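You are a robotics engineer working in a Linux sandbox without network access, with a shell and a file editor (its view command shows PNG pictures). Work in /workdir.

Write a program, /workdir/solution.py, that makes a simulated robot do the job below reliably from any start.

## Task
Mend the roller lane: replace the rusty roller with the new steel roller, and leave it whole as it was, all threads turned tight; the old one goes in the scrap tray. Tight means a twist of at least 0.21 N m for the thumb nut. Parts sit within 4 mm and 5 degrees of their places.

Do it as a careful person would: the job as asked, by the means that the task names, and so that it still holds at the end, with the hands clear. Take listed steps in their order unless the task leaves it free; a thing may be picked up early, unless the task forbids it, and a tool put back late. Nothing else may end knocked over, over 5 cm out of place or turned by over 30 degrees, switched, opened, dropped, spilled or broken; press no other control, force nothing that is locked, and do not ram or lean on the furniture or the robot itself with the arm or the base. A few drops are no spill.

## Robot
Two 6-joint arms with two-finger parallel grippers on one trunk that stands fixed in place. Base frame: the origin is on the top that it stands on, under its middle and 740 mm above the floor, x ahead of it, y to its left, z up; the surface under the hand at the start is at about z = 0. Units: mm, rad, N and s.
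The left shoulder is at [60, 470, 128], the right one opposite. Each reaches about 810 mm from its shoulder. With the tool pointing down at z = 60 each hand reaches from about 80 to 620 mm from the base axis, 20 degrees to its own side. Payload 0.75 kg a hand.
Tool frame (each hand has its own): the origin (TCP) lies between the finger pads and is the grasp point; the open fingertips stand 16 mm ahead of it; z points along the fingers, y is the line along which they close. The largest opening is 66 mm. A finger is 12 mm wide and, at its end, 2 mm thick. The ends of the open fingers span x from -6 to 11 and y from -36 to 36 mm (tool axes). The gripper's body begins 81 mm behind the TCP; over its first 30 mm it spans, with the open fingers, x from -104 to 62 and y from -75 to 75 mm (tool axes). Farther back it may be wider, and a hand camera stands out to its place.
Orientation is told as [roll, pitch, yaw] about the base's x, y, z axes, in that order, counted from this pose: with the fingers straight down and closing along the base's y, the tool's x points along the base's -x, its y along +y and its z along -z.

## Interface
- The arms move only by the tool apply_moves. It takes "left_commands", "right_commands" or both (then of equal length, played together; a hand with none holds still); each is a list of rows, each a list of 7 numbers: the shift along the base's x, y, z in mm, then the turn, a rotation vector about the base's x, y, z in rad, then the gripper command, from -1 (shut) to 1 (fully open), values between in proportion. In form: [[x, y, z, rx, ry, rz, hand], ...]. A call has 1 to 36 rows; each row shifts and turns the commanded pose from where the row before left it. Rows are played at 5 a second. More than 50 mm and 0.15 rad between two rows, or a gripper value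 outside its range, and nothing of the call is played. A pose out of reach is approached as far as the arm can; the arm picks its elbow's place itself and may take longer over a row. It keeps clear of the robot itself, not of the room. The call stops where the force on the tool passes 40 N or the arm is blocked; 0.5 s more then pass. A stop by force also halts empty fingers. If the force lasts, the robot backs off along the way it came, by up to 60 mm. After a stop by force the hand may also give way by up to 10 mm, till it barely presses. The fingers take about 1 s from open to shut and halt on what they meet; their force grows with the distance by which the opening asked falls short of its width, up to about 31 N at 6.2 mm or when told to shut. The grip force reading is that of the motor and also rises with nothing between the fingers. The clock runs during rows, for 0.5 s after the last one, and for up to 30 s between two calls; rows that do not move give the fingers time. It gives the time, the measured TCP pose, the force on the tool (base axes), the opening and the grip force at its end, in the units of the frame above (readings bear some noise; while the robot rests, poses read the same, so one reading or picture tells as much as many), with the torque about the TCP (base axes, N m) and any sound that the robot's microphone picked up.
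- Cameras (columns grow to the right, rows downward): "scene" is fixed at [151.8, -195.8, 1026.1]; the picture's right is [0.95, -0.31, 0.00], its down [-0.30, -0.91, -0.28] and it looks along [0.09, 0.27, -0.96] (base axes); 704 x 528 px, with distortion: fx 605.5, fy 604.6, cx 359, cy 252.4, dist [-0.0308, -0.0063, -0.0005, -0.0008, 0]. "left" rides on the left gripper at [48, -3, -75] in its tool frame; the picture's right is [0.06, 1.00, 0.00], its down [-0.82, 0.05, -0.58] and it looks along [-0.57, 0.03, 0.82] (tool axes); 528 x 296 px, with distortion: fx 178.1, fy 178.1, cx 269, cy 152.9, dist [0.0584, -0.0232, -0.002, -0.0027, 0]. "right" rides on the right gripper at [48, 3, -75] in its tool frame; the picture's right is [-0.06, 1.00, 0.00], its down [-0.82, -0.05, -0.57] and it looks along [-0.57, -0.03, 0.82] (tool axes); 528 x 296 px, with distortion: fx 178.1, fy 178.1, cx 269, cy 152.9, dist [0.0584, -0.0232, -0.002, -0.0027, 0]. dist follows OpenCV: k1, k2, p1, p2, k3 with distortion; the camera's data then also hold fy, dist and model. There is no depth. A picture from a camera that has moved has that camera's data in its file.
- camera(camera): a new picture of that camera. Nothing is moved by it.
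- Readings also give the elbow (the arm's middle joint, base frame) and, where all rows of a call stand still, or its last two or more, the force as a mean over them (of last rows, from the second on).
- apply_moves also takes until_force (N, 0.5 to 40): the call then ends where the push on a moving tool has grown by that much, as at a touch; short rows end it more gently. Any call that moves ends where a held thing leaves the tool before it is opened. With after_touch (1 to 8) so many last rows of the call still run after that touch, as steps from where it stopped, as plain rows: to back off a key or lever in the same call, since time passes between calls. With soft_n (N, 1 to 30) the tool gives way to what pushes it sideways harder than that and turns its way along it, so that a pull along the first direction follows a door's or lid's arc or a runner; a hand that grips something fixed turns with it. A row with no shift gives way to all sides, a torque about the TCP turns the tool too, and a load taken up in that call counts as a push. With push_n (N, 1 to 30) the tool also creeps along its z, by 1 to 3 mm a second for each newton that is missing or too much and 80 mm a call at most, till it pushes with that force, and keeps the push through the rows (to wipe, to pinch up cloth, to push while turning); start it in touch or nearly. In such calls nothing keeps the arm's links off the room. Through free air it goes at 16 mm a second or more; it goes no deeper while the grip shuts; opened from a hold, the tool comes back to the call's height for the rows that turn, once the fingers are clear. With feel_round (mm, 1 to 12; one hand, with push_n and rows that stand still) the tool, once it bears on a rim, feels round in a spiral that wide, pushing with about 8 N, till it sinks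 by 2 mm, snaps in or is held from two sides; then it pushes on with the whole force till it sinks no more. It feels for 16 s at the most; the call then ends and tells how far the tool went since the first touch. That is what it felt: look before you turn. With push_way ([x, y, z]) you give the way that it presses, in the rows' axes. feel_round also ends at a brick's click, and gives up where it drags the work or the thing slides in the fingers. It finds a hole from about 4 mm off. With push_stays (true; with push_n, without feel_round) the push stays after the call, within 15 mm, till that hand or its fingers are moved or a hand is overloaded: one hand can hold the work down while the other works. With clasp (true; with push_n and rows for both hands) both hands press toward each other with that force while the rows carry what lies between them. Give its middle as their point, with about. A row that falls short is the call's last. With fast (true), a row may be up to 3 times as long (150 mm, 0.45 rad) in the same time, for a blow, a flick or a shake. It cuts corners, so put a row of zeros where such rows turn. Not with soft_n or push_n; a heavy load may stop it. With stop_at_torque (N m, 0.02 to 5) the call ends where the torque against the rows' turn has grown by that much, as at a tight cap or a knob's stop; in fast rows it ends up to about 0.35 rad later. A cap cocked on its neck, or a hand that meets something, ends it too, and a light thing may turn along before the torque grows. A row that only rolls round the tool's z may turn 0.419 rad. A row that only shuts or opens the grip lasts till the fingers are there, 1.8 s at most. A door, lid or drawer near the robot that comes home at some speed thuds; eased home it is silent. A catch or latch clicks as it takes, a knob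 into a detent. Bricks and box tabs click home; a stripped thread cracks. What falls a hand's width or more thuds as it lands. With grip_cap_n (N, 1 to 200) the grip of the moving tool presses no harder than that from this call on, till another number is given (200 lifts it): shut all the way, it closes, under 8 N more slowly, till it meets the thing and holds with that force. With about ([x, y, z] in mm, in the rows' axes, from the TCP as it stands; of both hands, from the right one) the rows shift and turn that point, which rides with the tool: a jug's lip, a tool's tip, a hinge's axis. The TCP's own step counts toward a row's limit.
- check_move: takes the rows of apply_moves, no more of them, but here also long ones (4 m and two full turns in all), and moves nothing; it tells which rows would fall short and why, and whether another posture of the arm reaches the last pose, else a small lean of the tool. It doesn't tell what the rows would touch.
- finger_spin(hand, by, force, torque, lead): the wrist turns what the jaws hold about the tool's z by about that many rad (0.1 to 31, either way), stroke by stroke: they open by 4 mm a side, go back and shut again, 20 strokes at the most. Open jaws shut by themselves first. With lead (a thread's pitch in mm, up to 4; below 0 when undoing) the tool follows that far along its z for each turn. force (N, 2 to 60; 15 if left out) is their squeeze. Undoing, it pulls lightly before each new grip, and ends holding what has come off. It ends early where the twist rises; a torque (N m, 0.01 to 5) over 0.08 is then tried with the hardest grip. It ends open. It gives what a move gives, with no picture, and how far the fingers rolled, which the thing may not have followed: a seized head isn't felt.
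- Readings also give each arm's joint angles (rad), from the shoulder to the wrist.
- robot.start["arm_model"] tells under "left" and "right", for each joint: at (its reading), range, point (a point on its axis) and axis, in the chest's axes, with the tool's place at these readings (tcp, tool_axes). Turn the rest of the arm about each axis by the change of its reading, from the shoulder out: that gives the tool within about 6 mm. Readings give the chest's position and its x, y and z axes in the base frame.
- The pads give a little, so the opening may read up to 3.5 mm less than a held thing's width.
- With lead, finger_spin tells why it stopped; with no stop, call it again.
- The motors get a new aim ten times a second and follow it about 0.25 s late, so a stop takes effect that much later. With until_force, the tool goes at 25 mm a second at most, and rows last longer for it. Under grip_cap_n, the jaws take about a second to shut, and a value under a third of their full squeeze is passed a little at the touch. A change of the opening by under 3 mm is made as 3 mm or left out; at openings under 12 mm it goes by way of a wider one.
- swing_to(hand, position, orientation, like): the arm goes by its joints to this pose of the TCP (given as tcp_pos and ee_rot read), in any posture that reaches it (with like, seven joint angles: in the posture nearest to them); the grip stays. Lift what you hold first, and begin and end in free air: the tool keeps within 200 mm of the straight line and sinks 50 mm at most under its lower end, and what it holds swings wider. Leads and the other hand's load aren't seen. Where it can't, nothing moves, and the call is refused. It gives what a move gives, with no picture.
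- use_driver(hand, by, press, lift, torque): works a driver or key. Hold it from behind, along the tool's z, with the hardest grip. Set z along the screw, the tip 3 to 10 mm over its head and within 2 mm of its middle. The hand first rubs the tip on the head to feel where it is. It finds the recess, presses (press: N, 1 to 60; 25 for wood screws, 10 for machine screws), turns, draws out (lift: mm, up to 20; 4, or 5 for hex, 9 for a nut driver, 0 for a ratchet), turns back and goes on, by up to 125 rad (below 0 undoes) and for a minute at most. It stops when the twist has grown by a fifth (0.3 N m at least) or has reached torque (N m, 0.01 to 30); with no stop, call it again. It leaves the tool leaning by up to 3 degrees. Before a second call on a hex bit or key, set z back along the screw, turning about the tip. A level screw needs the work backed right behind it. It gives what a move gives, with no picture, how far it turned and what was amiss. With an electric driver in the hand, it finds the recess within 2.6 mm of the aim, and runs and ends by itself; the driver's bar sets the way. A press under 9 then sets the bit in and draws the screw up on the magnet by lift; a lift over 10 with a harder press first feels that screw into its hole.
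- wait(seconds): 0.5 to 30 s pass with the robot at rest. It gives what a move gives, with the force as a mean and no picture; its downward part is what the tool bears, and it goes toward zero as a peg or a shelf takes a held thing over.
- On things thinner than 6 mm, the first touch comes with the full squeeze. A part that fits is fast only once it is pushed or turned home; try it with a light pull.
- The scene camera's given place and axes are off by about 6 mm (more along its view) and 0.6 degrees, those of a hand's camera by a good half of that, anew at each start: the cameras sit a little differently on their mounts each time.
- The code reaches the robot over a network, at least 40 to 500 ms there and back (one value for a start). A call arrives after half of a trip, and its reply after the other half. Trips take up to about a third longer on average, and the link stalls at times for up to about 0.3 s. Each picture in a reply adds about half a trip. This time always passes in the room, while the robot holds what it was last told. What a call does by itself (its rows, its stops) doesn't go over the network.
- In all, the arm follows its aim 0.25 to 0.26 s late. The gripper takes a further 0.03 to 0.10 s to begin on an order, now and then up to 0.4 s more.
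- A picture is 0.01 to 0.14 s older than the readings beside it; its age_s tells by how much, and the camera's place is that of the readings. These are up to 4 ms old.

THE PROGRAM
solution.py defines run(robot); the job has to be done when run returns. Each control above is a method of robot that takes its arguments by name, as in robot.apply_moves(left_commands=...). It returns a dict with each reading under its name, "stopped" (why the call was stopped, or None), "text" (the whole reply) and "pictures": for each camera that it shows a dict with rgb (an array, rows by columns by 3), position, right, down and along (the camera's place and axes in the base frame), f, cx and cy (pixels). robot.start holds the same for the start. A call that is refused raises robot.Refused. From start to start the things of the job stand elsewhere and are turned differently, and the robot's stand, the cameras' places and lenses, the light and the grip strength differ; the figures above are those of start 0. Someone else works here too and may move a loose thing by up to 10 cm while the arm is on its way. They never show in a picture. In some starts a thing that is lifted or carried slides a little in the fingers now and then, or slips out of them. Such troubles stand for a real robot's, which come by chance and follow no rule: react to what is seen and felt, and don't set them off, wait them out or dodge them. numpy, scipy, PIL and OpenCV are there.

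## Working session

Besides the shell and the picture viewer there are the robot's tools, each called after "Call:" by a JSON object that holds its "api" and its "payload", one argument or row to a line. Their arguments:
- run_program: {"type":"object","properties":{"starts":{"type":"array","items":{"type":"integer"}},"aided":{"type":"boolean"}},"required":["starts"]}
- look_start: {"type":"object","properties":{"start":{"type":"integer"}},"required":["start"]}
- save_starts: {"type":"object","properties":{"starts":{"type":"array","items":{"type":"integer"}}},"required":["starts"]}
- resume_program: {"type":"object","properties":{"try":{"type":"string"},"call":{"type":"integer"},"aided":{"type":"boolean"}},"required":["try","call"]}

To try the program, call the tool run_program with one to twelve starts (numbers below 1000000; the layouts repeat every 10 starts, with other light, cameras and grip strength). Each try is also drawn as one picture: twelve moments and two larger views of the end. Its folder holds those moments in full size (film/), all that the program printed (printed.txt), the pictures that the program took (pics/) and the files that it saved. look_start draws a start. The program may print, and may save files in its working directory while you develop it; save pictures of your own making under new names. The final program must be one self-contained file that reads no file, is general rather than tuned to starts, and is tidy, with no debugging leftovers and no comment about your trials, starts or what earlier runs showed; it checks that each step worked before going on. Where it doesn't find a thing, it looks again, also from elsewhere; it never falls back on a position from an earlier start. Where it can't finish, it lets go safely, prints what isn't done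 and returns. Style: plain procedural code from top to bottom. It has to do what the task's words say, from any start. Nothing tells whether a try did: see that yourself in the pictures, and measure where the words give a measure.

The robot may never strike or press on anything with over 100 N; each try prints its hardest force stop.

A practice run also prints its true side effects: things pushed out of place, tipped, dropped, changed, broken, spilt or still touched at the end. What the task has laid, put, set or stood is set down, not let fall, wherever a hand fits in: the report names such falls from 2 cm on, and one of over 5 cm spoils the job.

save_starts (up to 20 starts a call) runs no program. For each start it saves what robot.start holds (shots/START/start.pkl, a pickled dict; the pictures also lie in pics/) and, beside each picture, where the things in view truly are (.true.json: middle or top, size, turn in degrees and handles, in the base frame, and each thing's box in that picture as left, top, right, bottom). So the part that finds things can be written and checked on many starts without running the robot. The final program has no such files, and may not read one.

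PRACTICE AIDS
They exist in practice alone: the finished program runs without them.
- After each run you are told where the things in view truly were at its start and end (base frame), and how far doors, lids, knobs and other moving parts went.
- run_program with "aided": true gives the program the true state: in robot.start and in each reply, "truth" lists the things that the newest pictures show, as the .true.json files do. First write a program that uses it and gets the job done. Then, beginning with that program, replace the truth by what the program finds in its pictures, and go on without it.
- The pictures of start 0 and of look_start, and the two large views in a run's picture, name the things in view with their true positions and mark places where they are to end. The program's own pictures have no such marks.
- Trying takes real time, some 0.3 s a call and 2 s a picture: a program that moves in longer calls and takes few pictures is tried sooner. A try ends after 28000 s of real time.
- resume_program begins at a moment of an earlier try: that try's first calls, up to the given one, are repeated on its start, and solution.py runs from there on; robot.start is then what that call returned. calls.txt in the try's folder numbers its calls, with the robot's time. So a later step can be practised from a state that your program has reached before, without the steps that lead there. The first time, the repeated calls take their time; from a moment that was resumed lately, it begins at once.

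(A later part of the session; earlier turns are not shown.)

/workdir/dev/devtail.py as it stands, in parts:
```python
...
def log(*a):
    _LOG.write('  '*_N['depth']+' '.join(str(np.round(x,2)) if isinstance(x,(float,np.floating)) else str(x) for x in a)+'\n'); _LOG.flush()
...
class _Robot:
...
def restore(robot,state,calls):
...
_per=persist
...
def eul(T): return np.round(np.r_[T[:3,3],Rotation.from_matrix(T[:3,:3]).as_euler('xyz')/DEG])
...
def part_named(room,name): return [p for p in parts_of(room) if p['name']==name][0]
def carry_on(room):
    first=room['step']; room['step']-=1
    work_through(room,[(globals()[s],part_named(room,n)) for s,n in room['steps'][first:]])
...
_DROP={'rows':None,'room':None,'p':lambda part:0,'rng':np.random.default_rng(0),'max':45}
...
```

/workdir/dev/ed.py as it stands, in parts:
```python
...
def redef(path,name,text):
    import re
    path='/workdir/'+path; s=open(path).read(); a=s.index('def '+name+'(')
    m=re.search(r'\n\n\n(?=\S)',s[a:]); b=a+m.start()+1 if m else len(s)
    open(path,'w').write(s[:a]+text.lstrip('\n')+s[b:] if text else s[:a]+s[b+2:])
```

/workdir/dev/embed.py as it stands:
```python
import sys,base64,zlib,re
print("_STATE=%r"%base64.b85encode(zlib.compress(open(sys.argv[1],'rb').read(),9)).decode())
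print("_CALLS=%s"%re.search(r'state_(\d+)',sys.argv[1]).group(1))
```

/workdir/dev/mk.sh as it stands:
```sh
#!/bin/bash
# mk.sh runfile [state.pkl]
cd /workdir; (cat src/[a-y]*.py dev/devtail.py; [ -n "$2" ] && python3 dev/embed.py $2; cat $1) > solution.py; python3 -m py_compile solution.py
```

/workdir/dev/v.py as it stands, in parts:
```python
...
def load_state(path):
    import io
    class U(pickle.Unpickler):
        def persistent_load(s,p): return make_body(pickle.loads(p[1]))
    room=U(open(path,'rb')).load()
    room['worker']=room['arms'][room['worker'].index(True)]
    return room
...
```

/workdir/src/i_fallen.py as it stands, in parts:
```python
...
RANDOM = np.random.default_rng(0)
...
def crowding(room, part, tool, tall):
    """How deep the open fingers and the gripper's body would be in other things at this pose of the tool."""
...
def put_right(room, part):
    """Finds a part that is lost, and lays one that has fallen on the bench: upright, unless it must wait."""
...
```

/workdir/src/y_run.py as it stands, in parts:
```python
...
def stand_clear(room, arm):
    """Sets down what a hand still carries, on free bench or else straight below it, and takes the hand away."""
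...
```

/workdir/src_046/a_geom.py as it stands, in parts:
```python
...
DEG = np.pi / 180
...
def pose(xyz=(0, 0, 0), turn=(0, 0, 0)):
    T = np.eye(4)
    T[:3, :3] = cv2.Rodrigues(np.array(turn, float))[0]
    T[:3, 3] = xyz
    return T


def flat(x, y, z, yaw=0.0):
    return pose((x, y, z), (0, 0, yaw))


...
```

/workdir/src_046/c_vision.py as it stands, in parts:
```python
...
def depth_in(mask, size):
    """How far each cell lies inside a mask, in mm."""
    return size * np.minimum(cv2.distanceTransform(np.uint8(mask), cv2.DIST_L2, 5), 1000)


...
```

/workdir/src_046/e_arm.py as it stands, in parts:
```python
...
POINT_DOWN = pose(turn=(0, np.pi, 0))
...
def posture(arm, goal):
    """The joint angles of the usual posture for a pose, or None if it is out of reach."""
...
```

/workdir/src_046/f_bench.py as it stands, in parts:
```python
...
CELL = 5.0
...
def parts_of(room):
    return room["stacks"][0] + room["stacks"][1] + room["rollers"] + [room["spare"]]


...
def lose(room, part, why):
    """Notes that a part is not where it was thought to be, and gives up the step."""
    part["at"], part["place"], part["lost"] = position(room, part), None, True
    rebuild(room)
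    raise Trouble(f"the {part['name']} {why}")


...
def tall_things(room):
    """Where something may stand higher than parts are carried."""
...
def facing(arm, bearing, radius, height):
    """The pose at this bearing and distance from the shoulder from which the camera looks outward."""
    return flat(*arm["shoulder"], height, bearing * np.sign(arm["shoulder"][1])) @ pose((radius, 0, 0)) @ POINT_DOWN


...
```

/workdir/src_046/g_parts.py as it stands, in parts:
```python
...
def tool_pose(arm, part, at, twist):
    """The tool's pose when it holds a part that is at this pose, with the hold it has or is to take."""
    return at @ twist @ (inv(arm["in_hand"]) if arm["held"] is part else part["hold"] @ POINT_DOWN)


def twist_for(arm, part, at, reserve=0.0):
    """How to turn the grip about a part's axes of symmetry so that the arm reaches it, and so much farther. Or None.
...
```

Call:
{"api": "run_program", "payload": {
  "starts": [190,191,192,193,194,195,196,197,198,199]
}}

```text
start 190: the program ran to its end; ended at 1803 s after 1260 calls; force stops 0; side effects: none; picture: runs/047_start190/film.png
truly, at the start (base frame, mm): roller lane frame middle [199.0, 149.0, 51.0], turned -91.0 degrees; steel roller middle [203.0, 286.0, 45.0], turned -91.0 degrees; steel roller middle [201.0, 231.0, 45.0], turned -91.0 degrees; steel roller middle [200.0, 176.0, 45.0], turned -91.0 degrees; steel roller middle [355.0, -76.0, 30.0], turned -90.0 degrees; steel roller middle [197.0, 66.0, 45.0], turned -91.0 degrees; steel roller middle [196.0, 11.0, 45.0], turned -91.0 degrees; keeper bar middle [114.0, 151.0, 56.0], turned -91.0 degrees; guide rail middle [114.0, 151.0, 75.0], turned -91.0 degrees; keeper bar middle [285.0, 146.0, 56.0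], turned -91.0 degrees; guide rail middle [285.0, 146.0, 75.0], turned -91.0 degrees; thumb nut middle [114.0, 151.0, 96.0], turned -91.0 degrees; thumb nut middle [285.0, 146.0, 96.0], turned -91.0 degrees; rusty roller middle [198.0, 121.0, 45.0], turned -91.0 degrees; scrap tray top [351.0, -203.0, 4.0], turned -105.0 degrees; roller lane leaflet middle [650.0, 113.0, 133.0], turned -87.0 degrees
truly, at the end (base frame, mm): roller lane frame middle [199.0, 149.0, 51.0], turned -91.0 degrees; steel roller middle [203.0, 285.0, 45.0], turned -91.0 degrees; steel roller middle [201.0, 231.0, 45.0], turned -91.0 degrees; steel roller middle [200.0, 177.0, 45.0], turned -91.0 degrees; steel roller middle [197.0, 121.0, 45.0], turned -92.0 degrees; steel roller middle [197.0, 66.0, 45.0], turned -91.0 degrees; steel roller middle [196.0, 11.0, 45.0], turned -91.0 degrees; keeper bar middle [113.0, 152.0, 56.0], turned -91.0 degrees; guide rail middle [113.0, 152.0, 75.0], turned -91.0 degrees; keeper bar middle [285.0, 147.0, 56.0], turned -91.0 degrees; guide rail middle [285.0, 146.0, 75.0], turned -91.0 degrees; thumb nut middle [114.0, 151.0, 96.0], turned 38.0 degrees; thumb nut middle [285.0, 146.0, 96.0], turned 28.0 degrees; rusty roller middle [350.0, -204.0, 20.0], turned -105.0 degrees; scrap tray top [351.0, -203.0, 4.0], turned -105.0 degrees
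Trouble: the far guide rail slipped out of the fingers.
Trouble: the near guide rail slipped out of the fingers.
Trouble: the near keeper bar slipped out of the fingers.
Trouble: the far guide rail slipped out of the fingers.
Trouble: the far thumb nut slipped out of the fingers.
The lane is mended, and the rusty roller is in the scrap tray.

start 191: the program ran to its end; ended at 2583 s after 1641 calls; force stops 1, the hardest at 47 N; side effects: none; picture: runs/047_start191/film.png
truly, at the start (base frame, mm): roller lane frame middle [297.0, 263.0, 51.0], turned -111.0 degrees; steel roller middle [346.0, 392.0, 45.0], turned -111.0 degrees; steel roller middle [327.0, 340.0, 45.0], turned -111.0 degrees; steel roller middle [307.0, 289.0, 45.0], turned -111.0 degrees; steel roller middle [355.0, -76.0, 30.0], turned -90.0 degrees; steel roller middle [268.0, 186.0, 45.0], turned -111.0 degrees; steel roller middle [248.0, 135.0, 45.0], turned -111.0 degrees; keeper bar middle [217.0, 294.0, 56.0], turned -111.0 degrees; guide rail middle [217.0, 294.0, 75.0], turned -111.0 degrees; keeper bar middle [377.0, 233.0, 56.0], turned -111.0 degrees; guide rail middle [377.0, 233.0, 75.0], turned -111.0 degrees; thumb nut middle [217.0, 294.0, 96.0], turned -111.0 degrees; thumb nut middle [377.0, 233.0, 96.0], turned -111.0 degrees; rusty roller middle [287.0, 238.0, 45.0], turned -111.0 degrees; scrap tray top [412.0, -179.0, 4.0], turned -83.0 degrees; scrap tray middle [412.0, -179.0, 18.0], turned -83.0 degrees
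truly, at the end (base frame, mm): roller lane frame middle [297.0, 263.0, 51.0], turned -111.0 degrees; steel roller middle [346.0, 391.0, 45.0], turned -111.0 degrees; steel roller middle [326.0, 340.0, 45.0], turned -111.0 degrees; steel roller middle [307.0, 288.0, 45.0], turned -111.0 degrees; steel roller middle [288.0, 237.0, 45.0], turned -111.0 degrees; steel roller middle [267.0, 186.0, 45.0], turned -111.0 degrees; steel roller middle [248.0, 134.0, 45.0], turned -111.0 degrees; keeper bar middle [217.0, 293.0, 56.0], turned -111.0 degrees; guide rail middle [217.0, 293.0, 75.0], turned -111.0 degrees; keeper bar middle [377.0, 233.0, 56.0], turned -111.0 degrees; guide rail middle [376.0, 232.0, 75.0], turned -111.0 degrees; thumb nut middle [217.0, 294.0, 96.0], turned -55.0 degrees; thumb nut middle [377.0, 232.0, 96.0], turned 19.0 degrees; rusty roller middle [410.0, -183.0, 20.0], turned -83.0 degrees; scrap tray top [412.0, -179.0, 4.0], turned -83.0 degrees
Trouble: the near thumb nut slipped out of the fingers.
Trouble: the near thumb nut does not turn.
Trouble: the near keeper bar slipped out of the fingers.
Trouble: the far guide rail slipped out of the fingers.
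Trouble: the far guide rail slipped out of the fingers.
The lane is mended, and the rusty roller is in the scrap tray.

start 192: the program ran to its end; ended at 1468 s after 1064 calls; force stops 0; side effects: none; picture: runs/047_start192/film.png
truly, at the start (base frame, mm): roller lane frame middle [335.0, 227.0, 51.0], turned -95.0 degrees; steel roller middle [347.0, 364.0, 45.0], turned -95.0 degrees; steel roller middle [342.0, 309.0, 45.0], turned -95.0 degrees; steel roller middle [338.0, 254.0, 45.0], turned -95.0 degrees; steel roller middle [355.0, -76.0, 30.0], turned -90.0 degrees; steel roller middle [328.0, 145.0, 45.0], turned -95.0 degrees; steel roller middle [323.0, 90.0, 45.0], turned -95.0 degrees; keeper bar middle [250.0, 234.0, 56.0], turned -95.0 degrees; guide rail middle [250.0, 234.0, 75.0], turned -95.0 degrees; keeper bar middle [420.0, 220.0, 56.0], turned -95.0 degrees; guide rail middle [420.0, 220.0, 75.0], turned -95.0 degrees; thumb nut middle [250.0, 234.0, 96.0], turned -95.0 degrees; thumb nut middle [420.0, 220.0, 96.0], turned -95.0 degrees; rusty roller middle [333.0, 200.0, 45.0], turned -95.0 degrees; scrap tray top [467.0, -214.0, 4.0], turned -96.0 degrees; roller lane leaflet middle [608.0, 169.0, 133.0], turned -87.0 degrees
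truly, at the end (base frame, mm): roller lane frame middle [335.0, 227.0, 51.0], turned -95.0 degrees; steel roller middle [347.0, 365.0, 45.0], turned -95.0 degrees; steel roller middle [342.0, 310.0, 45.0], turned -95.0 degrees; steel roller middle [338.0, 255.0, 45.0], turned -95.0 degrees; steel roller middle [332.0, 200.0, 45.0], turned -95.0 degrees; steel roller middle [328.0, 145.0, 45.0], turned -95.0 degrees; steel roller middle [323.0, 91.0, 45.0], turned -95.0 degrees; keeper bar middle [250.0, 235.0, 56.0], turned -95.0 degrees; guide rail middle [250.0, 235.0, 75.0], turned -95.0 degrees; keeper bar middle [420.0, 220.0, 56.0], turned -95.0 degrees; guide rail middle [420.0, 220.0, 75.0], turned -95.0 degrees; thumb nut middle [250.0, 234.0, 96.0], turned 32.0 degrees; thumb nut middle [420.0, 220.0, 96.0], turned 33.0 degrees; rusty roller middle [466.0, -217.0, 20.0], turned -98.0 degrees
The lane is mended, and the rusty roller is in the scrap tray.

start 193: the program ran to its end; ended at 1693 s after 1253 calls; force stops 0; side effects: none; picture: runs/047_start193/film.png
truly, at the start (base frame, mm): roller lane frame middle [275.0, 218.0, 51.0], turned -77.0 degrees; steel roller middle [245.0, 352.0, 45.0], turned -77.0 degrees; steel roller middle [257.0, 298.0, 45.0], turned -77.0 degrees; steel roller middle [269.0, 245.0, 45.0], turned -77.0 degrees; steel roller middle [255.0, -76.0, 30.0], turned -90.0 degrees; steel roller middle [294.0, 138.0, 45.0], turned -77.0 degrees; steel roller middle [306.0, 84.0, 45.0], turned -77.0 degrees; keeper bar middle [192.0, 199.0, 56.0], turned -77.0 degrees; guide rail middle [192.0, 199.0, 75.0], turned -77.0 degrees; keeper bar middle [359.0, 237.0, 56.0], turned -77.0 degrees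; guide rail middle [359.0, 237.0, 75.0], turned -77.0 degrees; thumb nut middle [192.0, 199.0, 96.0], turned -77.0 degrees; thumb nut middle [359.0, 237.0, 96.0], turned -77.0 degrees; rusty roller middle [281.0, 191.0, 45.0], turned -77.0 degrees; scrap tray top [223.0, -178.0, 4.0], turned -95.0 degrees; scrap tray middle [223.0, -178.0, 18.0], turned -95.0 degrees
truly, at the end (base frame, mm): roller lane frame middle [275.0, 218.0, 51.0], turned -77.0 degrees; steel roller middle [245.0, 351.0, 45.0], turned -77.0 degrees; steel roller middle [257.0, 298.0, 45.0], turned -77.0 degrees; steel roller middle [269.0, 244.0, 45.0], turned -77.0 degrees; steel roller middle [280.0, 191.0, 45.0], turned -77.0 degrees; steel roller middle [294.0, 137.0, 45.0], turned -77.0 degrees; steel roller middle [306.0, 83.0, 45.0], turned -77.0 degrees; keeper bar middle [192.0, 199.0, 56.0], turned -77.0 degrees; guide rail middle [192.0, 199.0, 75.0], turned -77.0 degrees; keeper bar middle [359.0, 236.0, 56.0], turned -77.0 degrees; guide rail middle [359.0, 236.0, 75.0], turned -77.0 degrees; thumb nut middle [192.0, 199.0, 96.0], turned 61.0 degrees; thumb nut middle [359.0, 237.0, 96.0], turned 56.0 degrees; rusty roller middle [223.0, -180.0, 20.0], turned -96.0 degrees; scrap tray top [223.0, -177.0, 4.0], turned -95.0 degrees
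Trouble: the far guide rail slipped out of the fingers.
Trouble: the near guide rail slipped out of the fingers.
Trouble: the far guide rail slipped out of the fingers.
Trouble: the near guide rail slipped out of the fingers.
The lane is mended, and the rusty roller is in the scrap tray.

start 194: the program ran to its end; ended at 2894 s after 2001 calls; force stops 0; side effects: none; picture: runs/047_start194/film.png
truly, at the start (base frame, mm): roller lane frame middle [232.0, 165.0, 51.0], turned -66.0 degrees; steel roller middle [176.0, 290.0, 45.0], turned -66.0 degrees; steel roller middle [198.0, 240.0, 45.0], turned -66.0 degrees; steel roller middle [220.0, 190.0, 45.0], turned -66.0 degrees; steel roller middle [255.0, -76.0, 30.0], turned -90.0 degrees; steel roller middle [265.0, 89.0, 45.0], turned -66.0 degrees; steel roller middle [287.0, 39.0, 45.0], turned -66.0 degrees; keeper bar middle [153.0, 130.0, 56.0], turned -66.0 degrees; guide rail middle [153.0, 130.0, 75.0], turned -66.0 degrees; keeper bar middle [310.0, 199.0, 56.0], turned -66.0 degrees; guide rail middle [310.0, 199.0, 75.0], turned -66.0 degrees; thumb nut middle [153.0, 130.0, 96.0], turned -66.0 degrees; thumb nut middle [310.0, 199.0, 96.0], turned -66.0 degrees; rusty roller middle [243.0, 139.0, 45.0], turned -66.0 degrees; scrap tray top [389.0, -192.0, 4.0], turned -86.0 degrees; roller lane leaflet middle [541.0, 102.0, 133.0], turned -90.0 degrees
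truly, at the end (base frame, mm): roller lane frame middle [231.0, 165.0, 51.0], turned -66.0 degrees; steel roller middle [174.0, 290.0, 45.0], turned 114.0 degrees; steel roller middle [198.0, 241.0, 45.0], turned -66.0 degrees; steel roller middle [220.0, 190.0, 45.0], turned -66.0 degrees; steel roller middle [242.0, 140.0, 45.0], turned -66.0 degrees; steel roller middle [265.0, 90.0, 45.0], turned -66.0 degrees; steel roller middle [287.0, 39.0, 45.0], turned -66.0 degrees; keeper bar middle [153.0, 130.0, 56.0], turned -66.0 degrees; guide rail middle [154.0, 130.0, 75.0], turned -66.0 degrees; keeper bar middle [309.0, 200.0, 56.0], turned -66.0 degrees; guide rail middle [309.0, 200.0, 75.0], turned -66.0 degrees; thumb nut middle [153.0, 130.0, 96.0], turned -80.0 degrees; thumb nut middle [310.0, 199.0, 96.0], turned 8.0 degrees; rusty roller middle [390.0, -191.0, 20.0], turned -87.0 degrees; scrap tray top [389.0, -192.0, 4.0], turned -86.0 degrees
Trouble: the far guide rail slipped out of the fingers.
Trouble: the far keeper bar slipped out of the fingers.
Trouble: the far guide rail slipped out of the fingers.
Trouble: the far guide rail is not between the fingers.
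Trouble: the far guide rail slipped out of the fingers.
The lane is mended, and the rusty roller is in the scrap tray.

start 195: the program ran to its end; ended at 2322 s after 1616 calls; force stops 0; side effects: none; picture: runs/047_start195/film.png
truly, at the start (base frame, mm): roller lane frame middle [295.0, 213.0, 51.0], turned -74.0 degrees; steel roller middle [257.0, 345.0, 45.0], turned -74.0 degrees; steel roller middle [272.0, 292.0, 45.0], turned -74.0 degrees; steel roller middle [288.0, 240.0, 45.0], turned -74.0 degrees; steel roller middle [255.0, -76.0, 30.0], turned -90.0 degrees; steel roller middle [318.0, 134.0, 45.0], turned -74.0 degrees; steel roller middle [333.0, 81.0, 45.0], turned -74.0 degrees; keeper bar middle [213.0, 190.0, 56.0], turned -74.0 degrees; guide rail middle [213.0, 190.0, 75.0], turned -74.0 degrees; keeper bar middle [377.0, 237.0, 56.0], turned -74.0 degrees; guide rail middle [377.0, 237.0, 75.0], turned -74.0 degrees; thumb nut middle [213.0, 190.0, 96.0], turned -74.0 degrees; thumb nut middle [377.0, 237.0, 96.0], turned -74.0 degrees; rusty roller middle [303.0, 187.0, 45.0], turned -74.0 degrees; scrap tray top [146.0, -214.0, 4.0], turned -73.0 degrees; roller lane leaflet middle [576.0, 112.0, 133.0], turned -87.0 degrees
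truly, at the end (base frame, mm): roller lane frame middle [295.0, 213.0, 51.0], turned -74.0 degrees; steel roller middle [257.0, 345.0, 45.0], turned -74.0 degrees; steel roller middle [273.0, 292.0, 45.0], turned -74.0 degrees; steel roller middle [288.0, 239.0, 45.0], turned -74.0 degrees; steel roller middle [303.0, 187.0, 45.0], turned -74.0 degrees; steel roller middle [318.0, 133.0, 45.0], turned -74.0 degrees; steel roller middle [333.0, 80.0, 45.0], turned -74.0 degrees; keeper bar middle [212.0, 190.0, 56.0], turned -74.0 degrees; guide rail middle [213.0, 189.0, 75.0], turned -74.0 degrees; keeper bar middle [377.0, 238.0, 56.0], turned -74.0 degrees; guide rail middle [378.0, 236.0, 75.0], turned -74.0 degrees; thumb nut middle [213.0, 190.0, 96.0], turned 58.0 degrees; thumb nut middle [377.0, 237.0, 96.0], turned 51.0 degrees; rusty roller middle [143.0, -214.0, 20.0], turned -72.0 degrees; scrap tray top [146.0, -214.0, 4.0], turned -73.0 degrees
Trouble: the far keeper bar slipped out of the fingers.
Trouble: the near guide rail slipped out of the fingers.
Trouble: the far guide rail slipped out of the fingers.
Trouble: the near guide rail slipped out of the fingers.
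The lane is mended, and the rusty roller is in the scrap tray.

start 196: the program ran to its end; ended at 2220 s after 1559 calls; force stops 0; side effects: none; picture: runs/047_start196/film.png
truly, at the start (base frame, mm): roller lane frame middle [280.0, 237.0, 51.0], turned -100.0 degrees; steel roller middle [303.0, 373.0, 45.0], turned -100.0 degrees; steel roller middle [294.0, 319.0, 45.0], turned -100.0 degrees; steel roller middle [284.0, 264.0, 45.0], turned -100.0 degrees; steel roller middle [355.0, -76.0, 30.0], turned -90.0 degrees; steel roller middle [265.0, 156.0, 45.0], turned -100.0 degrees; steel roller middle [256.0, 102.0, 45.0], turned -100.0 degrees; keeper bar middle [195.0, 252.0, 56.0], turned -100.0 degrees; guide rail middle [195.0, 252.0, 75.0], turned -100.0 degrees; keeper bar middle [364.0, 222.0, 56.0], turned -100.0 degrees; guide rail middle [364.0, 222.0, 75.0], turned -100.0 degrees; thumb nut middle [195.0, 252.0, 96.0], turned -100.0 degrees; thumb nut middle [364.0, 222.0, 96.0], turned -100.0 degrees; rusty roller middle [275.0, 210.0, 45.0], turned -100.0 degrees; scrap tray top [423.0, -192.0, 4.0], turned -94.0 degrees; scrap tray middle [423.0, -192.0, 18.0], turned -94.0 degrees
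truly, at the end (base frame, mm): roller lane frame middle [278.0, 240.0, 51.0], turned -101.0 degrees; steel roller middle [304.0, 374.0, 45.0], turned -101.0 degrees; steel roller middle [293.0, 320.0, 45.0], turned -101.0 degrees; steel roller middle [283.0, 266.0, 45.0], turned -101.0 degrees; steel roller middle [273.0, 212.0, 45.0], turned -101.0 degrees; steel roller middle [262.0, 158.0, 45.0], turned -101.0 degrees; steel roller middle [252.0, 104.0, 45.0], turned -101.0 degrees; keeper bar middle [194.0, 256.0, 56.0], turned -101.0 degrees; guide rail middle [193.0, 255.0, 75.0], turned -101.0 degrees; keeper bar middle [361.0, 223.0, 56.0], turned -101.0 degrees; guide rail middle [361.0, 223.0, 75.0], turned -101.0 degrees; thumb nut middle [194.0, 256.0, 96.0], turned 34.0 degrees; thumb nut middle [361.0, 223.0, 96.0], turned 32.0 degrees; rusty roller middle [423.0, -194.0, 20.0], turned -94.0 degrees; scrap tray top [423.0, -192.0, 4.0], turned -94.0 degrees
Trouble: the far guide rail slipped out of the fingers.
Trouble: the near guide rail slipped out of the fingers.
Trouble: the near guide rail is not between the fingers.
Trouble: the near keeper bar slipped out of the fingers.
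Trouble: the new roller's place is out of the left arm's reach.
Trouble: the far guide rail slipped out of the fingers.
Trouble: the far guide rail slipped out of the fingers.
The lane is mended, and the rusty roller is in the scrap tray.

start 197: the program ran to its end; ended at 1550 s after 814 calls; force stops 0; side effects: none; picture: runs/047_start197/film.png
truly, at the start (base frame, mm): roller lane frame middle [234.0, 192.0, 51.0], turned -89.0 degrees; steel roller middle [232.0, 330.0, 45.0], turned -89.0 degrees; steel roller middle [233.0, 275.0, 45.0], turned -89.0 degrees; steel roller middle [234.0, 220.0, 45.0], turned -89.0 degrees; steel roller middle [355.0, -76.0, 30.0], turned -90.0 degrees; steel roller middle [236.0, 110.0, 45.0], turned -89.0 degrees; steel roller middle [237.0, 55.0, 45.0], turned -89.0 degrees; keeper bar middle [149.0, 191.0, 56.0], turned -89.0 degrees; guide rail middle [149.0, 191.0, 75.0], turned -89.0 degrees; keeper bar middle [320.0, 194.0, 56.0], turned -89.0 degrees; guide rail middle [320.0, 194.0, 75.0], turned -89.0 degrees; thumb nut middle [149.0, 191.0, 96.0], turned -89.0 degrees; thumb nut middle [320.0, 194.0, 96.0], turned -89.0 degrees; rusty roller middle [235.0, 165.0, 45.0], turned -89.0 degrees; scrap tray top [342.0, -186.0, 4.0], turned -85.0 degrees; roller lane leaflet middle [665.0, 225.0, 133.0], turned -87.0 degrees
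truly, at the end (base frame, mm): roller lane frame middle [234.0, 192.0, 51.0], turned -89.0 degrees; steel roller middle [232.0, 330.0, 45.0], turned -89.0 degrees; steel roller middle [233.0, 275.0, 45.0], turned -89.0 degrees; steel roller middle [234.0, 220.0, 45.0], turned -89.0 degrees; steel roller middle [235.0, 164.0, 45.0], turned -89.0 degrees; steel roller middle [236.0, 110.0, 45.0], turned -89.0 degrees; steel roller middle [237.0, 55.0, 45.0], turned -89.0 degrees; keeper bar middle [409.0, 154.0, 6.0], turned -91.0 degrees; guide rail middle [403.0, 576.0, 13.0], turned -81.0 degrees; keeper bar middle [319.0, 194.0, 56.0], turned -89.0 degrees; guide rail middle [603.0, 616.0, 13.0], turned -73.0 degrees; thumb nut middle [346.0, 506.0, 8.0], turned 85.0 degrees; thumb nut middle [29.0, 163.0, 8.0], turned 12.0 degrees; rusty roller middle [341.0, -193.0, 20.0], turned -86.0 degrees; scrap tray top [342.0, -186.0, 4.0], turned -85.0 degrees
Trouble: the far guide rail slipped out of the fingers.
Trouble: the near guide rail slipped out of the fingers.
Trouble: the far guide rail is not where it was.
Trouble: the far guide rail lies out of reach.
Trouble: the far guide rail lies out of reach.
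Trouble: the far guide rail lies out of reach.
Trouble: the far guide rail lies out of reach.
Trouble: the far guide rail lies out of reach.
Trouble: the far guide rail lies out of reach.
Giving up: it did not work in seven attempts.
Not done: refit the far guide rail, refit the near keeper bar, refit the near guide rail, screw on the far thumb nut, screw on the near thumb nut.

start 198: the program ran to its end; ended at 1877 s after 1403 calls; force stops 0; side effects: none; picture: runs/047_start198/film.png
truly, at the start (base frame, mm): roller lane frame middle [287.0, 287.0, 51.0], turned -94.0 degrees; steel roller middle [296.0, 424.0, 45.0], turned -94.0 degrees; steel roller middle [292.0, 369.0, 45.0], turned -94.0 degrees; steel roller middle [289.0, 314.0, 45.0], turned -94.0 degrees; steel roller middle [255.0, -76.0, 30.0], turned -90.0 degrees; steel roller middle [281.0, 204.0, 45.0], turned -94.0 degrees; steel roller middle [278.0, 149.0, 45.0], turned -94.0 degrees; keeper bar middle [201.0, 292.0, 56.0], turned -94.0 degrees; guide rail middle [201.0, 292.0, 75.0], turned -94.0 degrees; keeper bar middle [372.0, 281.0, 56.0], turned -94.0 degrees; guide rail middle [372.0, 281.0, 75.0], turned -94.0 degrees; thumb nut middle [201.0, 292.0, 96.0], turned -94.0 degrees; thumb nut middle [372.0, 281.0, 96.0], turned -94.0 degrees; rusty roller middle [285.0, 259.0, 45.0], turned -94.0 degrees; scrap tray top [277.0, -169.0, 4.0], turned -86.0 degrees; scrap tray middle [277.0, -169.0, 18.0], turned -86.0 degrees
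truly, at the end (base frame, mm): roller lane frame middle [287.0, 287.0, 51.0], turned -94.0 degrees; steel roller middle [296.0, 423.0, 45.0], turned -94.0 degrees; steel roller middle [292.0, 368.0, 45.0], turned -94.0 degrees; steel roller middle [289.0, 313.0, 45.0], turned -94.0 degrees; steel roller middle [285.0, 259.0, 45.0], turned -94.0 degrees; steel roller middle [281.0, 204.0, 45.0], turned -94.0 degrees; steel roller middle [278.0, 149.0, 45.0], turned -94.0 degrees; keeper bar middle [202.0, 293.0, 56.0], turned -94.0 degrees; guide rail middle [201.0, 293.0, 75.0], turned -94.0 degrees; keeper bar middle [372.0, 282.0, 56.0], turned -94.0 degrees; guide rail middle [371.0, 280.0, 75.0], turned -94.0 degrees; thumb nut middle [201.0, 292.0, 96.0], turned 27.0 degrees; thumb nut middle [372.0, 281.0, 96.0], turned 36.0 degrees; rusty roller middle [273.0, -174.0, 20.0], turned -88.0 degrees; scrap tray top [277.0, -169.0, 4.0], turned -86.0 degrees
Trouble: the far keeper bar slipped out of the fingers.
Trouble: the near guide rail slipped out of the fingers.
Trouble: the near guide rail is not between the fingers.
The lane is mended, and the rusty roller is in the scrap tray.

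start 199: the program ran to its end; ended at 2099 s after 1444 calls; force stops 0; side effects: none; picture: runs/047_start199/film.png
truly, at the start (base frame, mm): roller lane frame middle [397.0, 387.0, 51.0], turned -121.0 degrees; steel roller middle [468.0, 506.0, 45.0], turned -121.0 degrees; steel roller middle [440.0, 458.0, 45.0], turned -121.0 degrees; steel roller middle [412.0, 411.0, 45.0], turned -121.0 degrees; steel roller middle [355.0, -76.0, 30.0], turned -90.0 degrees; steel roller middle [355.0, 316.0, 45.0], turned -121.0 degrees; steel roller middle [327.0, 269.0, 45.0], turned -121.0 degrees; keeper bar middle [324.0, 431.0, 56.0], turned -121.0 degrees; guide rail middle [324.0, 431.0, 75.0], turned -121.0 degrees; keeper bar middle [471.0, 344.0, 56.0], turned -121.0 degrees; guide rail middle [471.0, 344.0, 75.0], turned -121.0 degrees; thumb nut middle [324.0, 431.0, 96.0], turned -121.0 degrees; thumb nut middle [471.0, 344.0, 96.0], turned -121.0 degrees; rusty roller middle [383.0, 364.0, 45.0], turned -121.0 degrees; scrap tray top [277.0, -182.0, 4.0], turned 103.0 degrees; scrap tray middle [277.0, -182.0, 18.0], turned 103.0 degrees
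truly, at the end (base frame, mm): roller lane frame middle [398.0, 387.0, 51.0], turned -121.0 degrees; steel roller middle [468.0, 506.0, 45.0], turned -121.0 degrees; steel roller middle [440.0, 459.0, 45.0], turned -121.0 degrees; steel roller middle [412.0, 411.0, 45.0], turned -121.0 degrees; steel roller middle [384.0, 363.0, 45.0], turned -120.0 degrees; steel roller middle [356.0, 317.0, 45.0], turned -121.0 degrees; steel roller middle [328.0, 270.0, 45.0], turned -121.0 degrees; keeper bar middle [325.0, 431.0, 56.0], turned -121.0 degrees; guide rail middle [325.0, 431.0, 75.0], turned -121.0 degrees; keeper bar middle [471.0, 343.0, 56.0], turned -121.0 degrees; guide rail middle [471.0, 343.0, 75.0], turned -120.0 degrees; thumb nut middle [324.0, 431.0, 96.0], turned 12.0 degrees; thumb nut middle [471.0, 344.0, 96.0], turned 14.0 degrees; rusty roller middle [269.0, -177.0, 20.0], turned -75.0 degrees; scrap tray top [277.0, -182.0, 4.0], turned 103.0 degrees
Trouble: the far guide rail slipped out of the fingers.
Trouble: the near keeper bar slipped out of the fingers.
Trouble: the near guide rail slipped out of the fingers.
Trouble: the near guide rail slipped out of the fingers.
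The lane is mended, and the rusty roller is in the scrap tray.
```

```bash
cd /workdir; cp -r src src_047; grep -n -E "set_down|TROUBLE|recognise|CHECKPOINT" runs/047_start197/log.txt | cut -c1-170 | sed -n 1,75p
```

```text
34:CHECKPOINT 30 before 0 far thumb nut t 96.3 cpu 10
105:    set_down left [ 30.  160.    8.2   0. ] [c135]
109:CHECKPOINT 154 before 1 far guide rail t 292.9 cpu 13
123:    set_down left [360. 420.  13. -40.] [c167]
127:    TROUBLE set_down the far guide rail slipped out of the fingers
128:  TROUBLE put_on_bench the far guide rail slipped out of the fingers
129:TROUBLE lay_aside the far guide rail slipped out of the fingers
131:CHECKPOINT 173 put_right far guide rail t 323.7 cpu 13
151:    v41 recognise True lie 0 [389. 453.  12.  -1.   0. -35.] TRUE None
154:    v42 recognise True lie 0 [389. 454.  14.  -0.   0. -35.] TRUE None
156:    v43 recognise True lie 0 [389. 454.  15.   0.   0. -35.] TRUE None
165:    set_down left [540. 640.  13. -70.] [c219]
170:CHECKPOINT 241 before 2 far keeper bar t 439.7 cpu 20
184:    set_down left [470. 560.   6. -80.] [c253]
188:CHECKPOINT 275 before 3 near thumb nut t 492.5 cpu 21
266:    set_down left [350.  510.    8.2   0. ] [c373]
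270:CHECKPOINT 393 before 4 near guide rail t 682.2 cpu 24
283:      TROUBLE lift the near guide rail slipped out of the fingers
284:    TROUBLE pick_up the near guide rail slipped out of the fingers
285:  TROUBLE take the near guide rail slipped out of the fingers
286:TROUBLE lay_aside the near guide rail slipped out of the fingers
288:CHECKPOINT 410 put_right near guide rail t 709.8 cpu 24
308:    v80 recognise True lie 0 [147. 196.  76.  -1.   0. -89.] TRUE None
324:    set_down left [400. 580.  13. -80.] [c447]
328:CHECKPOINT 466 before 5 near keeper bar t 816.9 cpu 31
342:    set_down left [410. 160.   6. -90.] [c477]
346:CHECKPOINT 499 before 6 rusty roller t 865.5 cpu 31
360:      set_down left [160. -90.  16.  50.] [c515]
385:  set_down right [ 342.  -180.9   20.     5.3] [c555]
394:CHECKPOINT 579 before 7 new roller t 1008.6 cpu 33
426:CHECKPOINT 630 before 8 far keeper bar t 1092.4 cpu 35
453:CHECKPOINT 686 before 9 far guide rail t 1166.9 cpu 35
464:        TROUBLE find_again the far guide rail is not where it was
465:      TROUBLE approach the far guide rail is not where it was
466:    TROUBLE pick_up the far guide rail is not where it was
467:  TROUBLE take the far guide rail is not where it was
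468:TROUBLE refit the far guide rail is not where it was
469:CHECKPOINT 692 put_right far guide rail t 1183.9 cpu 36
489:    v134 recognise True lie 0 [598. 622.  12.  -2.  -0. -72.] TRUE None
491:TROUBLE put_right the far guide rail lies out of reach
492:CHECKPOINT 713 put_right far guide rail t 1244.4 cpu 42
512:    v144 recognise True lie 0 [598. 623.  13.  -1.  -0. -73.] TRUE None
514:TROUBLE put_right the far guide rail lies out of reach
515:CHECKPOINT 733 put_right far guide rail t 1303.0 cpu 49
535:    v154 recognise True lie 0 [598. 623.  12.  -1.  -0. -73.] TRUE None
537:TROUBLE put_right the far guide rail lies out of reach
538:CHECKPOINT 753 put_right far guide rail t 1362.4 cpu 56
558:    v164 recognise True lie 0 [598. 624.  12.  -1.  -0. -72.] TRUE None
560:TROUBLE put_right the far guide rail lies out of reach
561:CHECKPOINT 773 put_right far guide rail t 1422.2 cpu 63
581:    v174 recognise True lie 0 [598. 624.  12.  -1.  -0. -73.] TRUE None
583:TROUBLE put_right the far guide rail lies out of reach
584:CHECKPOINT 793 put_right far guide rail t 1481.4 cpu 69
604:    v184 recognise True lie 0 [598. 623.  12.  -2.  -0. -73.] TRUE None
606:TROUBLE put_right the far guide rail lies out of reach
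```

```bash
cd /workdir; cat > dev/z.py <<'E'
exec(open('/workdir/dev/v.py').read())
room=load_state('runs/046_start189/state_944.pkl')
arm=room['worker']
for z in (20,60,110,160,200):
    row=[]
    for lean in (0,6,10,15,20,30):
        best=0
        for r in range(450,700,4):
            T=facing(arm,0,r,z)@POINT_DOWN@pose(turn=(0,-lean*DEG,0))@POINT_DOWN
            if posture(arm,T) is not None: best=r
        row.append(best)
    print(z,row)
E
python3 dev/z.py; grep -h -E "is not where it was|out of reach|too far out" runs/0[34]*/printed.txt | sort | uniq -c
```

```text
20 [594, 614, 630, 646, 662, 698]
60 [586, 606, 622, 638, 658, 690]
110 [574, 594, 606, 626, 646, 682]
160 [554, 574, 590, 610, 626, 666]
200 [534, 558, 570, 590, 610, 650]
      1 Trouble: the far guide rail is not where it was.
      6 Trouble: the far guide rail lies out of reach.
      1 Trouble: the far keeper bar is not where it was.
      7 Trouble: the far thumb nut is not where it was.
      4 Trouble: the far thumb nut lies too far out.
      4 Trouble: the near guide rail is not where it was.
      6 Trouble: the near keeper bar is not where it was.
      6 Trouble: the near keeper bar lies out of reach.
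      1 Trouble: the near thumb nut is not where it was.
      1 Trouble: the new roller is not where it was.
      1 left hand out of reach, approached as far as the arm can: row 1 (row 1: the arm would meet the robot's body; short by 7.0 mm and 0.0 rad)
      1 left hand out of reach, approached as far as the arm can: row 4 (row 4: the arm would meet the robot's body; short by 8.0 mm and 0.0 rad)
```

```bash
cd /workdir; grep -l "keeper bar lies out of reach" runs/*/printed.txt; cat > dev/z.py <<'E'
exec(open('/workdir/dev/ed.py').read())
redef('src/i_fallen.py','choose_hold','''
def choose_hold(room, part):
    """The arm and the shift of the usual hold, along a part or round it, that leave the fingers most room.

    The tool leans where it cannot reach the part upright; across a bar only as a last resort.
    """
    long = part["half"][0] > 50
    if part["kind"] == "nut":
        shifts = [flat(0, 0, 0, yaw) for yaw in np.arange(-90, 90, 30) * DEG]
    else:
        shifts = [flat(x, 0, 0) for x in np.unique(np.linspace(-0.3, 0.3, 9) * part["half"][0] * long)]
    tall, choices = depth_in(tall_things(room), CELL), []
    for across in (0, 8, 14, 20):
        for arm, shift, lean, side in product(room["arms"], shifts, (0, 10, -10, 20, -20), {across, -across}):
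            shift = shift @ pose(turn=(side * DEG, lean * DEG, 0))
            trial = dict(part, hold=shift @ part["shapes"][part["lie"]]["hold"])
            twist = twist_for(arm, trial, part["at"], 5)
            if twist is not None:
                cost = crowding(room, part, tool_pose(arm, trial, part["at"], twist), tall) + 0.3 * abs(shift[0, 3])
                choices.append((cost + abs(lean) + 50 * (arm is not room["worker"]) + RANDOM.uniform(0, 4), arm, shift))
        if choices:
            return min(choices, key=lambda choice: choice[0])[1:]
    lose(room, part, "lies out of reach")
''')
E
python3 dev/z.py; cat > dev/z.py <<'E'
exec(open('/workdir/dev/v.py').read())
room=load_state('runs/047_start197/state_713.pkl')
arm=room['worker']
for name in ('far guide rail','near keeper bar','far thumb nut'):
  part=[p for p in parts_of(room) if p['name']==name][0]
  for r in (560,590,620,650):
    row=[]
    for yaw in (0,30,60,90):
        part['at']=flat(*arm['shoulder'],part['half'][2],0.3)@flat(r,0,0,yaw*DEG); part['lost']=False
        t=time.time()
        try:
            a,s=choose_hold(room,part); row.append(f"{eul(s) if 0 else np.round(np.r_[s[0,3],Rotation.from_matrix(s[:3,:3]).as_euler('xyz')/DEG])} {time.time()-t:.0f}s")
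        except Trouble: row.append('none')
    print(name,r,*row)
E
python3 dev/z.py
```

```text
runs/035_start120/printed.txt
far guide rail 560 [-37.   0.   0.   0.] 1s [12.  0.  0.  0.] 1s [25.  0.  0.  0.] 1s [0. 8. 0. 0.] 2s
far guide rail 590 [-50.   0.   0.   0.] 1s [ 0.  0. 10.  0.] 1s [50.  0. 10.  0.] 1s [ 0. -8.  0.  0.] 3s
far guide rail 620 [-12.   0. -10.   0.] 1s [25.  0. 10.  0.] 1s [50.  0. 20.  0.] 1s [  0. -14.   0.   0.] 6s
far guide rail 650 [-12.   0. -20.   0.] 1s [37.  0. 20.  0.] 1s [ 0.  8. 20.  1.] 4s [  0. -20.   0.   0.] 9s
near keeper bar 560 [-25.   0.   0.   0.] 1s [12.  0.  0.  0.] 1s [-25.   0.   0.   0.] 1s [ 0. -8.  0.  0.] 2s
near keeper bar 590 [  0.   0. -10.   0.] 1s [ 0.  0. 10.  0.] 1s [25.  0. 10.  0.] 1s [0. 8. 0. 0.] 3s
near keeper bar 620 [-12.   0. -10.   0.] 1s [25.  0. 10.  0.] 1s [37.  0. 20.  0.] 1s [ 0. 14.  0.  0.] 5s
near keeper bar 650 [-50.   0. -10.   0.] 1s [37.  0. 20.  0.] 1s [ 0.  8. 20.  1.] 4s [ 0. 20.  0.  0.] 8s
far thumb nut 560 [  0.  -0. -10. -30.] 0s [  0.   0. -10.  30.] 0s [  0.  -0. -10. -30.] 0s [  0.  -0. -10. -30.] 0s
far thumb nut 590 [  0.   0. -10.   0.] 0s [  0.   0. -10.   0.] 0s [  0.   0. -10.   0.] 0s [  0.   0. -10.   0.] 0s
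far thumb nut 620 [  0.   0. -20.   0.] 0s [  0.   0. -20.   0.] 0s [  0.   0. -20.   0.] 0s [  0.   0. -20.   0.] 0s
far thumb nut 650 [  0.   0. -20.  30.] 0s [  0.   0. -20.  30.] 0s [  0.   0. -20. -30.] 0s [  0.   0. -20. -30.] 0s
```

```bash
cd /workdir; cat > dev/x24.py <<'E'
def run(robot):
    global choose_hold
    robot=_Robot(robot); room=restore(robot,_STATE,_CALLS); _DROP['room']=room
    put_right(room,part_named(room,'far guide rail'))
    normal=choose_hold
    for name,deg in (('near guide rail',14),('near keeper bar',14),('near guide rail',20),('near keeper bar',20)):
        part=part_named(room,name); part['fallen']=True
        def forced(room,part):
            global choose_hold
            choose_hold=normal
            arm=room['worker']; out=part['at'][:2,3]-arm['shoulder']
            for s in (deg,-deg):
                shift=pose(turn=(s*DEG,0,0)); trial=dict(part,hold=shift@part['shapes'][part['lie']]['hold'])
                tw=twist_for(arm,trial,part['at'],5)
                if tw is not None and tool_pose(arm,trial,part['at'],tw)[:2,2]@out>0: break
            return arm,shift
        choose_hold=forced
        log('FORCED',name,deg)
        _per(room,lambda room,part:None,part)
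    carry_on(room)
    for arm in room['arms']: stand_clear(room,arm)
E
dev/mk.sh dev/x24.py runs/047_start197/state_692.pkl; grep -n -E "TROUBLE (pick_up_fallen|turn_over|set_down|unscrew|find_fallen)|STOPPED.*limit" runs/047_start19[1468]/log.txt | cut -c1-200
```

```text
runs/047_start191/log.txt:216:    TROUBLE unscrew the near thumb nut slipped out of the fingers
runs/047_start191/log.txt:257:      STOPPED stopped in row 7 (left hand): the force on the tool passed its limit at 47 N (the readings are from after the stop); the commanded pose is now the measured 
runs/047_start191/log.txt:259:    TROUBLE unscrew the near thumb nut does not turn
runs/047_start191/log.txt:746:    TROUBLE pick_up_fallen the far guide rail slipped out of the fingers
runs/047_start191/log.txt:747:  TROUBLE turn_over the far guide rail slipped out of the fingers
runs/047_start194/log.txt:133:    TROUBLE set_down the far guide rail slipped out of the fingers
runs/047_start194/log.txt:984:    TROUBLE pick_up_fallen the far guide rail is not between the fingers
runs/047_start194/log.txt:985:  TROUBLE turn_over the far guide rail is not between the fingers
runs/047_start194/log.txt:1021:  TROUBLE pick_up_fallen the far guide rail slipped out of the fingers
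runs/047_start196/log.txt:278:    TROUBLE set_down the near guide rail slipped out of the fingers
runs/047_start196/log.txt:311:  TROUBLE pick_up_fallen the near guide rail is not between the fingers
runs/047_start196/log.txt:599:  TROUBLE pick_up_fallen the far guide rail slipped out of the fingers
runs/047_start198/log.txt:143:    TROUBLE set_down the far keeper bar slipped out of the fingers
runs/047_start198/log.txt:277:    TROUBLE set_down the near guide rail slipped out of the fingers
runs/047_start198/log.txt:512:  TROUBLE pick_up_fallen the near guide rail is not between the fingers
```

Call:
{"api": "resume_program", "payload": {
  "try": "047_start197",
  "call": 692
}}

```text
start 197: the program ran to its end; ended at 2236 s after 659 calls; force stops 0; side effects: none; picture: runs/048_start197/film.png
truly, at the start (base frame, mm): roller lane frame middle [234.0, 192.0, 51.0], turned -89.0 degrees; steel roller middle [232.0, 330.0, 45.0], turned -89.0 degrees; steel roller middle [233.0, 275.0, 45.0], turned -89.0 degrees; steel roller middle [234.0, 220.0, 45.0], turned -89.0 degrees; steel roller middle [355.0, -76.0, 30.0], turned -90.0 degrees; steel roller middle [236.0, 110.0, 45.0], turned -89.0 degrees; steel roller middle [237.0, 55.0, 45.0], turned -89.0 degrees; keeper bar middle [149.0, 191.0, 56.0], turned -89.0 degrees; guide rail middle [149.0, 191.0, 75.0], turned -89.0 degrees; keeper bar middle [320.0, 194.0, 56.0], turned -89.0 degrees; guide rail middle [320.0, 194.0, 75.0], turned -89.0 degrees; thumb nut middle [149.0, 191.0, 96.0], turned -89.0 degrees; thumb nut middle [320.0, 194.0, 96.0], turned -89.0 degrees; rusty roller middle [235.0, 165.0, 45.0], turned -89.0 degrees; scrap tray top [342.0, -186.0, 4.0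], turned -85.0 degrees; roller lane leaflet middle [665.0, 225.0, 133.0], turned -87.0 degrees
truly, at the end (base frame, mm): roller lane frame middle [234.0, 192.0, 51.0], turned -89.0 degrees; steel roller middle [232.0, 330.0, 45.0], turned -89.0 degrees; steel roller middle [233.0, 275.0, 45.0], turned -89.0 degrees; steel roller middle [234.0, 220.0, 45.0], turned -89.0 degrees; steel roller middle [235.0, 164.0, 45.0], turned -89.0 degrees; steel roller middle [236.0, 110.0, 45.0], turned -89.0 degrees; steel roller middle [237.0, 55.0, 45.0], turned -89.0 degrees; keeper bar middle [149.0, 191.0, 56.0], turned -89.0 degrees; guide rail middle [149.0, 190.0, 75.0], turned -89.0 degrees; keeper bar middle [319.0, 194.0, 56.0], turned -89.0 degrees; guide rail middle [320.0, 193.0, 75.0], turned -89.0 degrees; thumb nut middle [149.0, 191.0, 96.0], turned -17.0 degrees; thumb nut middle [320.0, 194.0, 96.0], turned 40.0 degrees; rusty roller middle [341.0, -193.0, 20.0], turned -86.0 degrees; scrap tray top [342.0, -186.0, 4.0], turned -85.0 degrees
```

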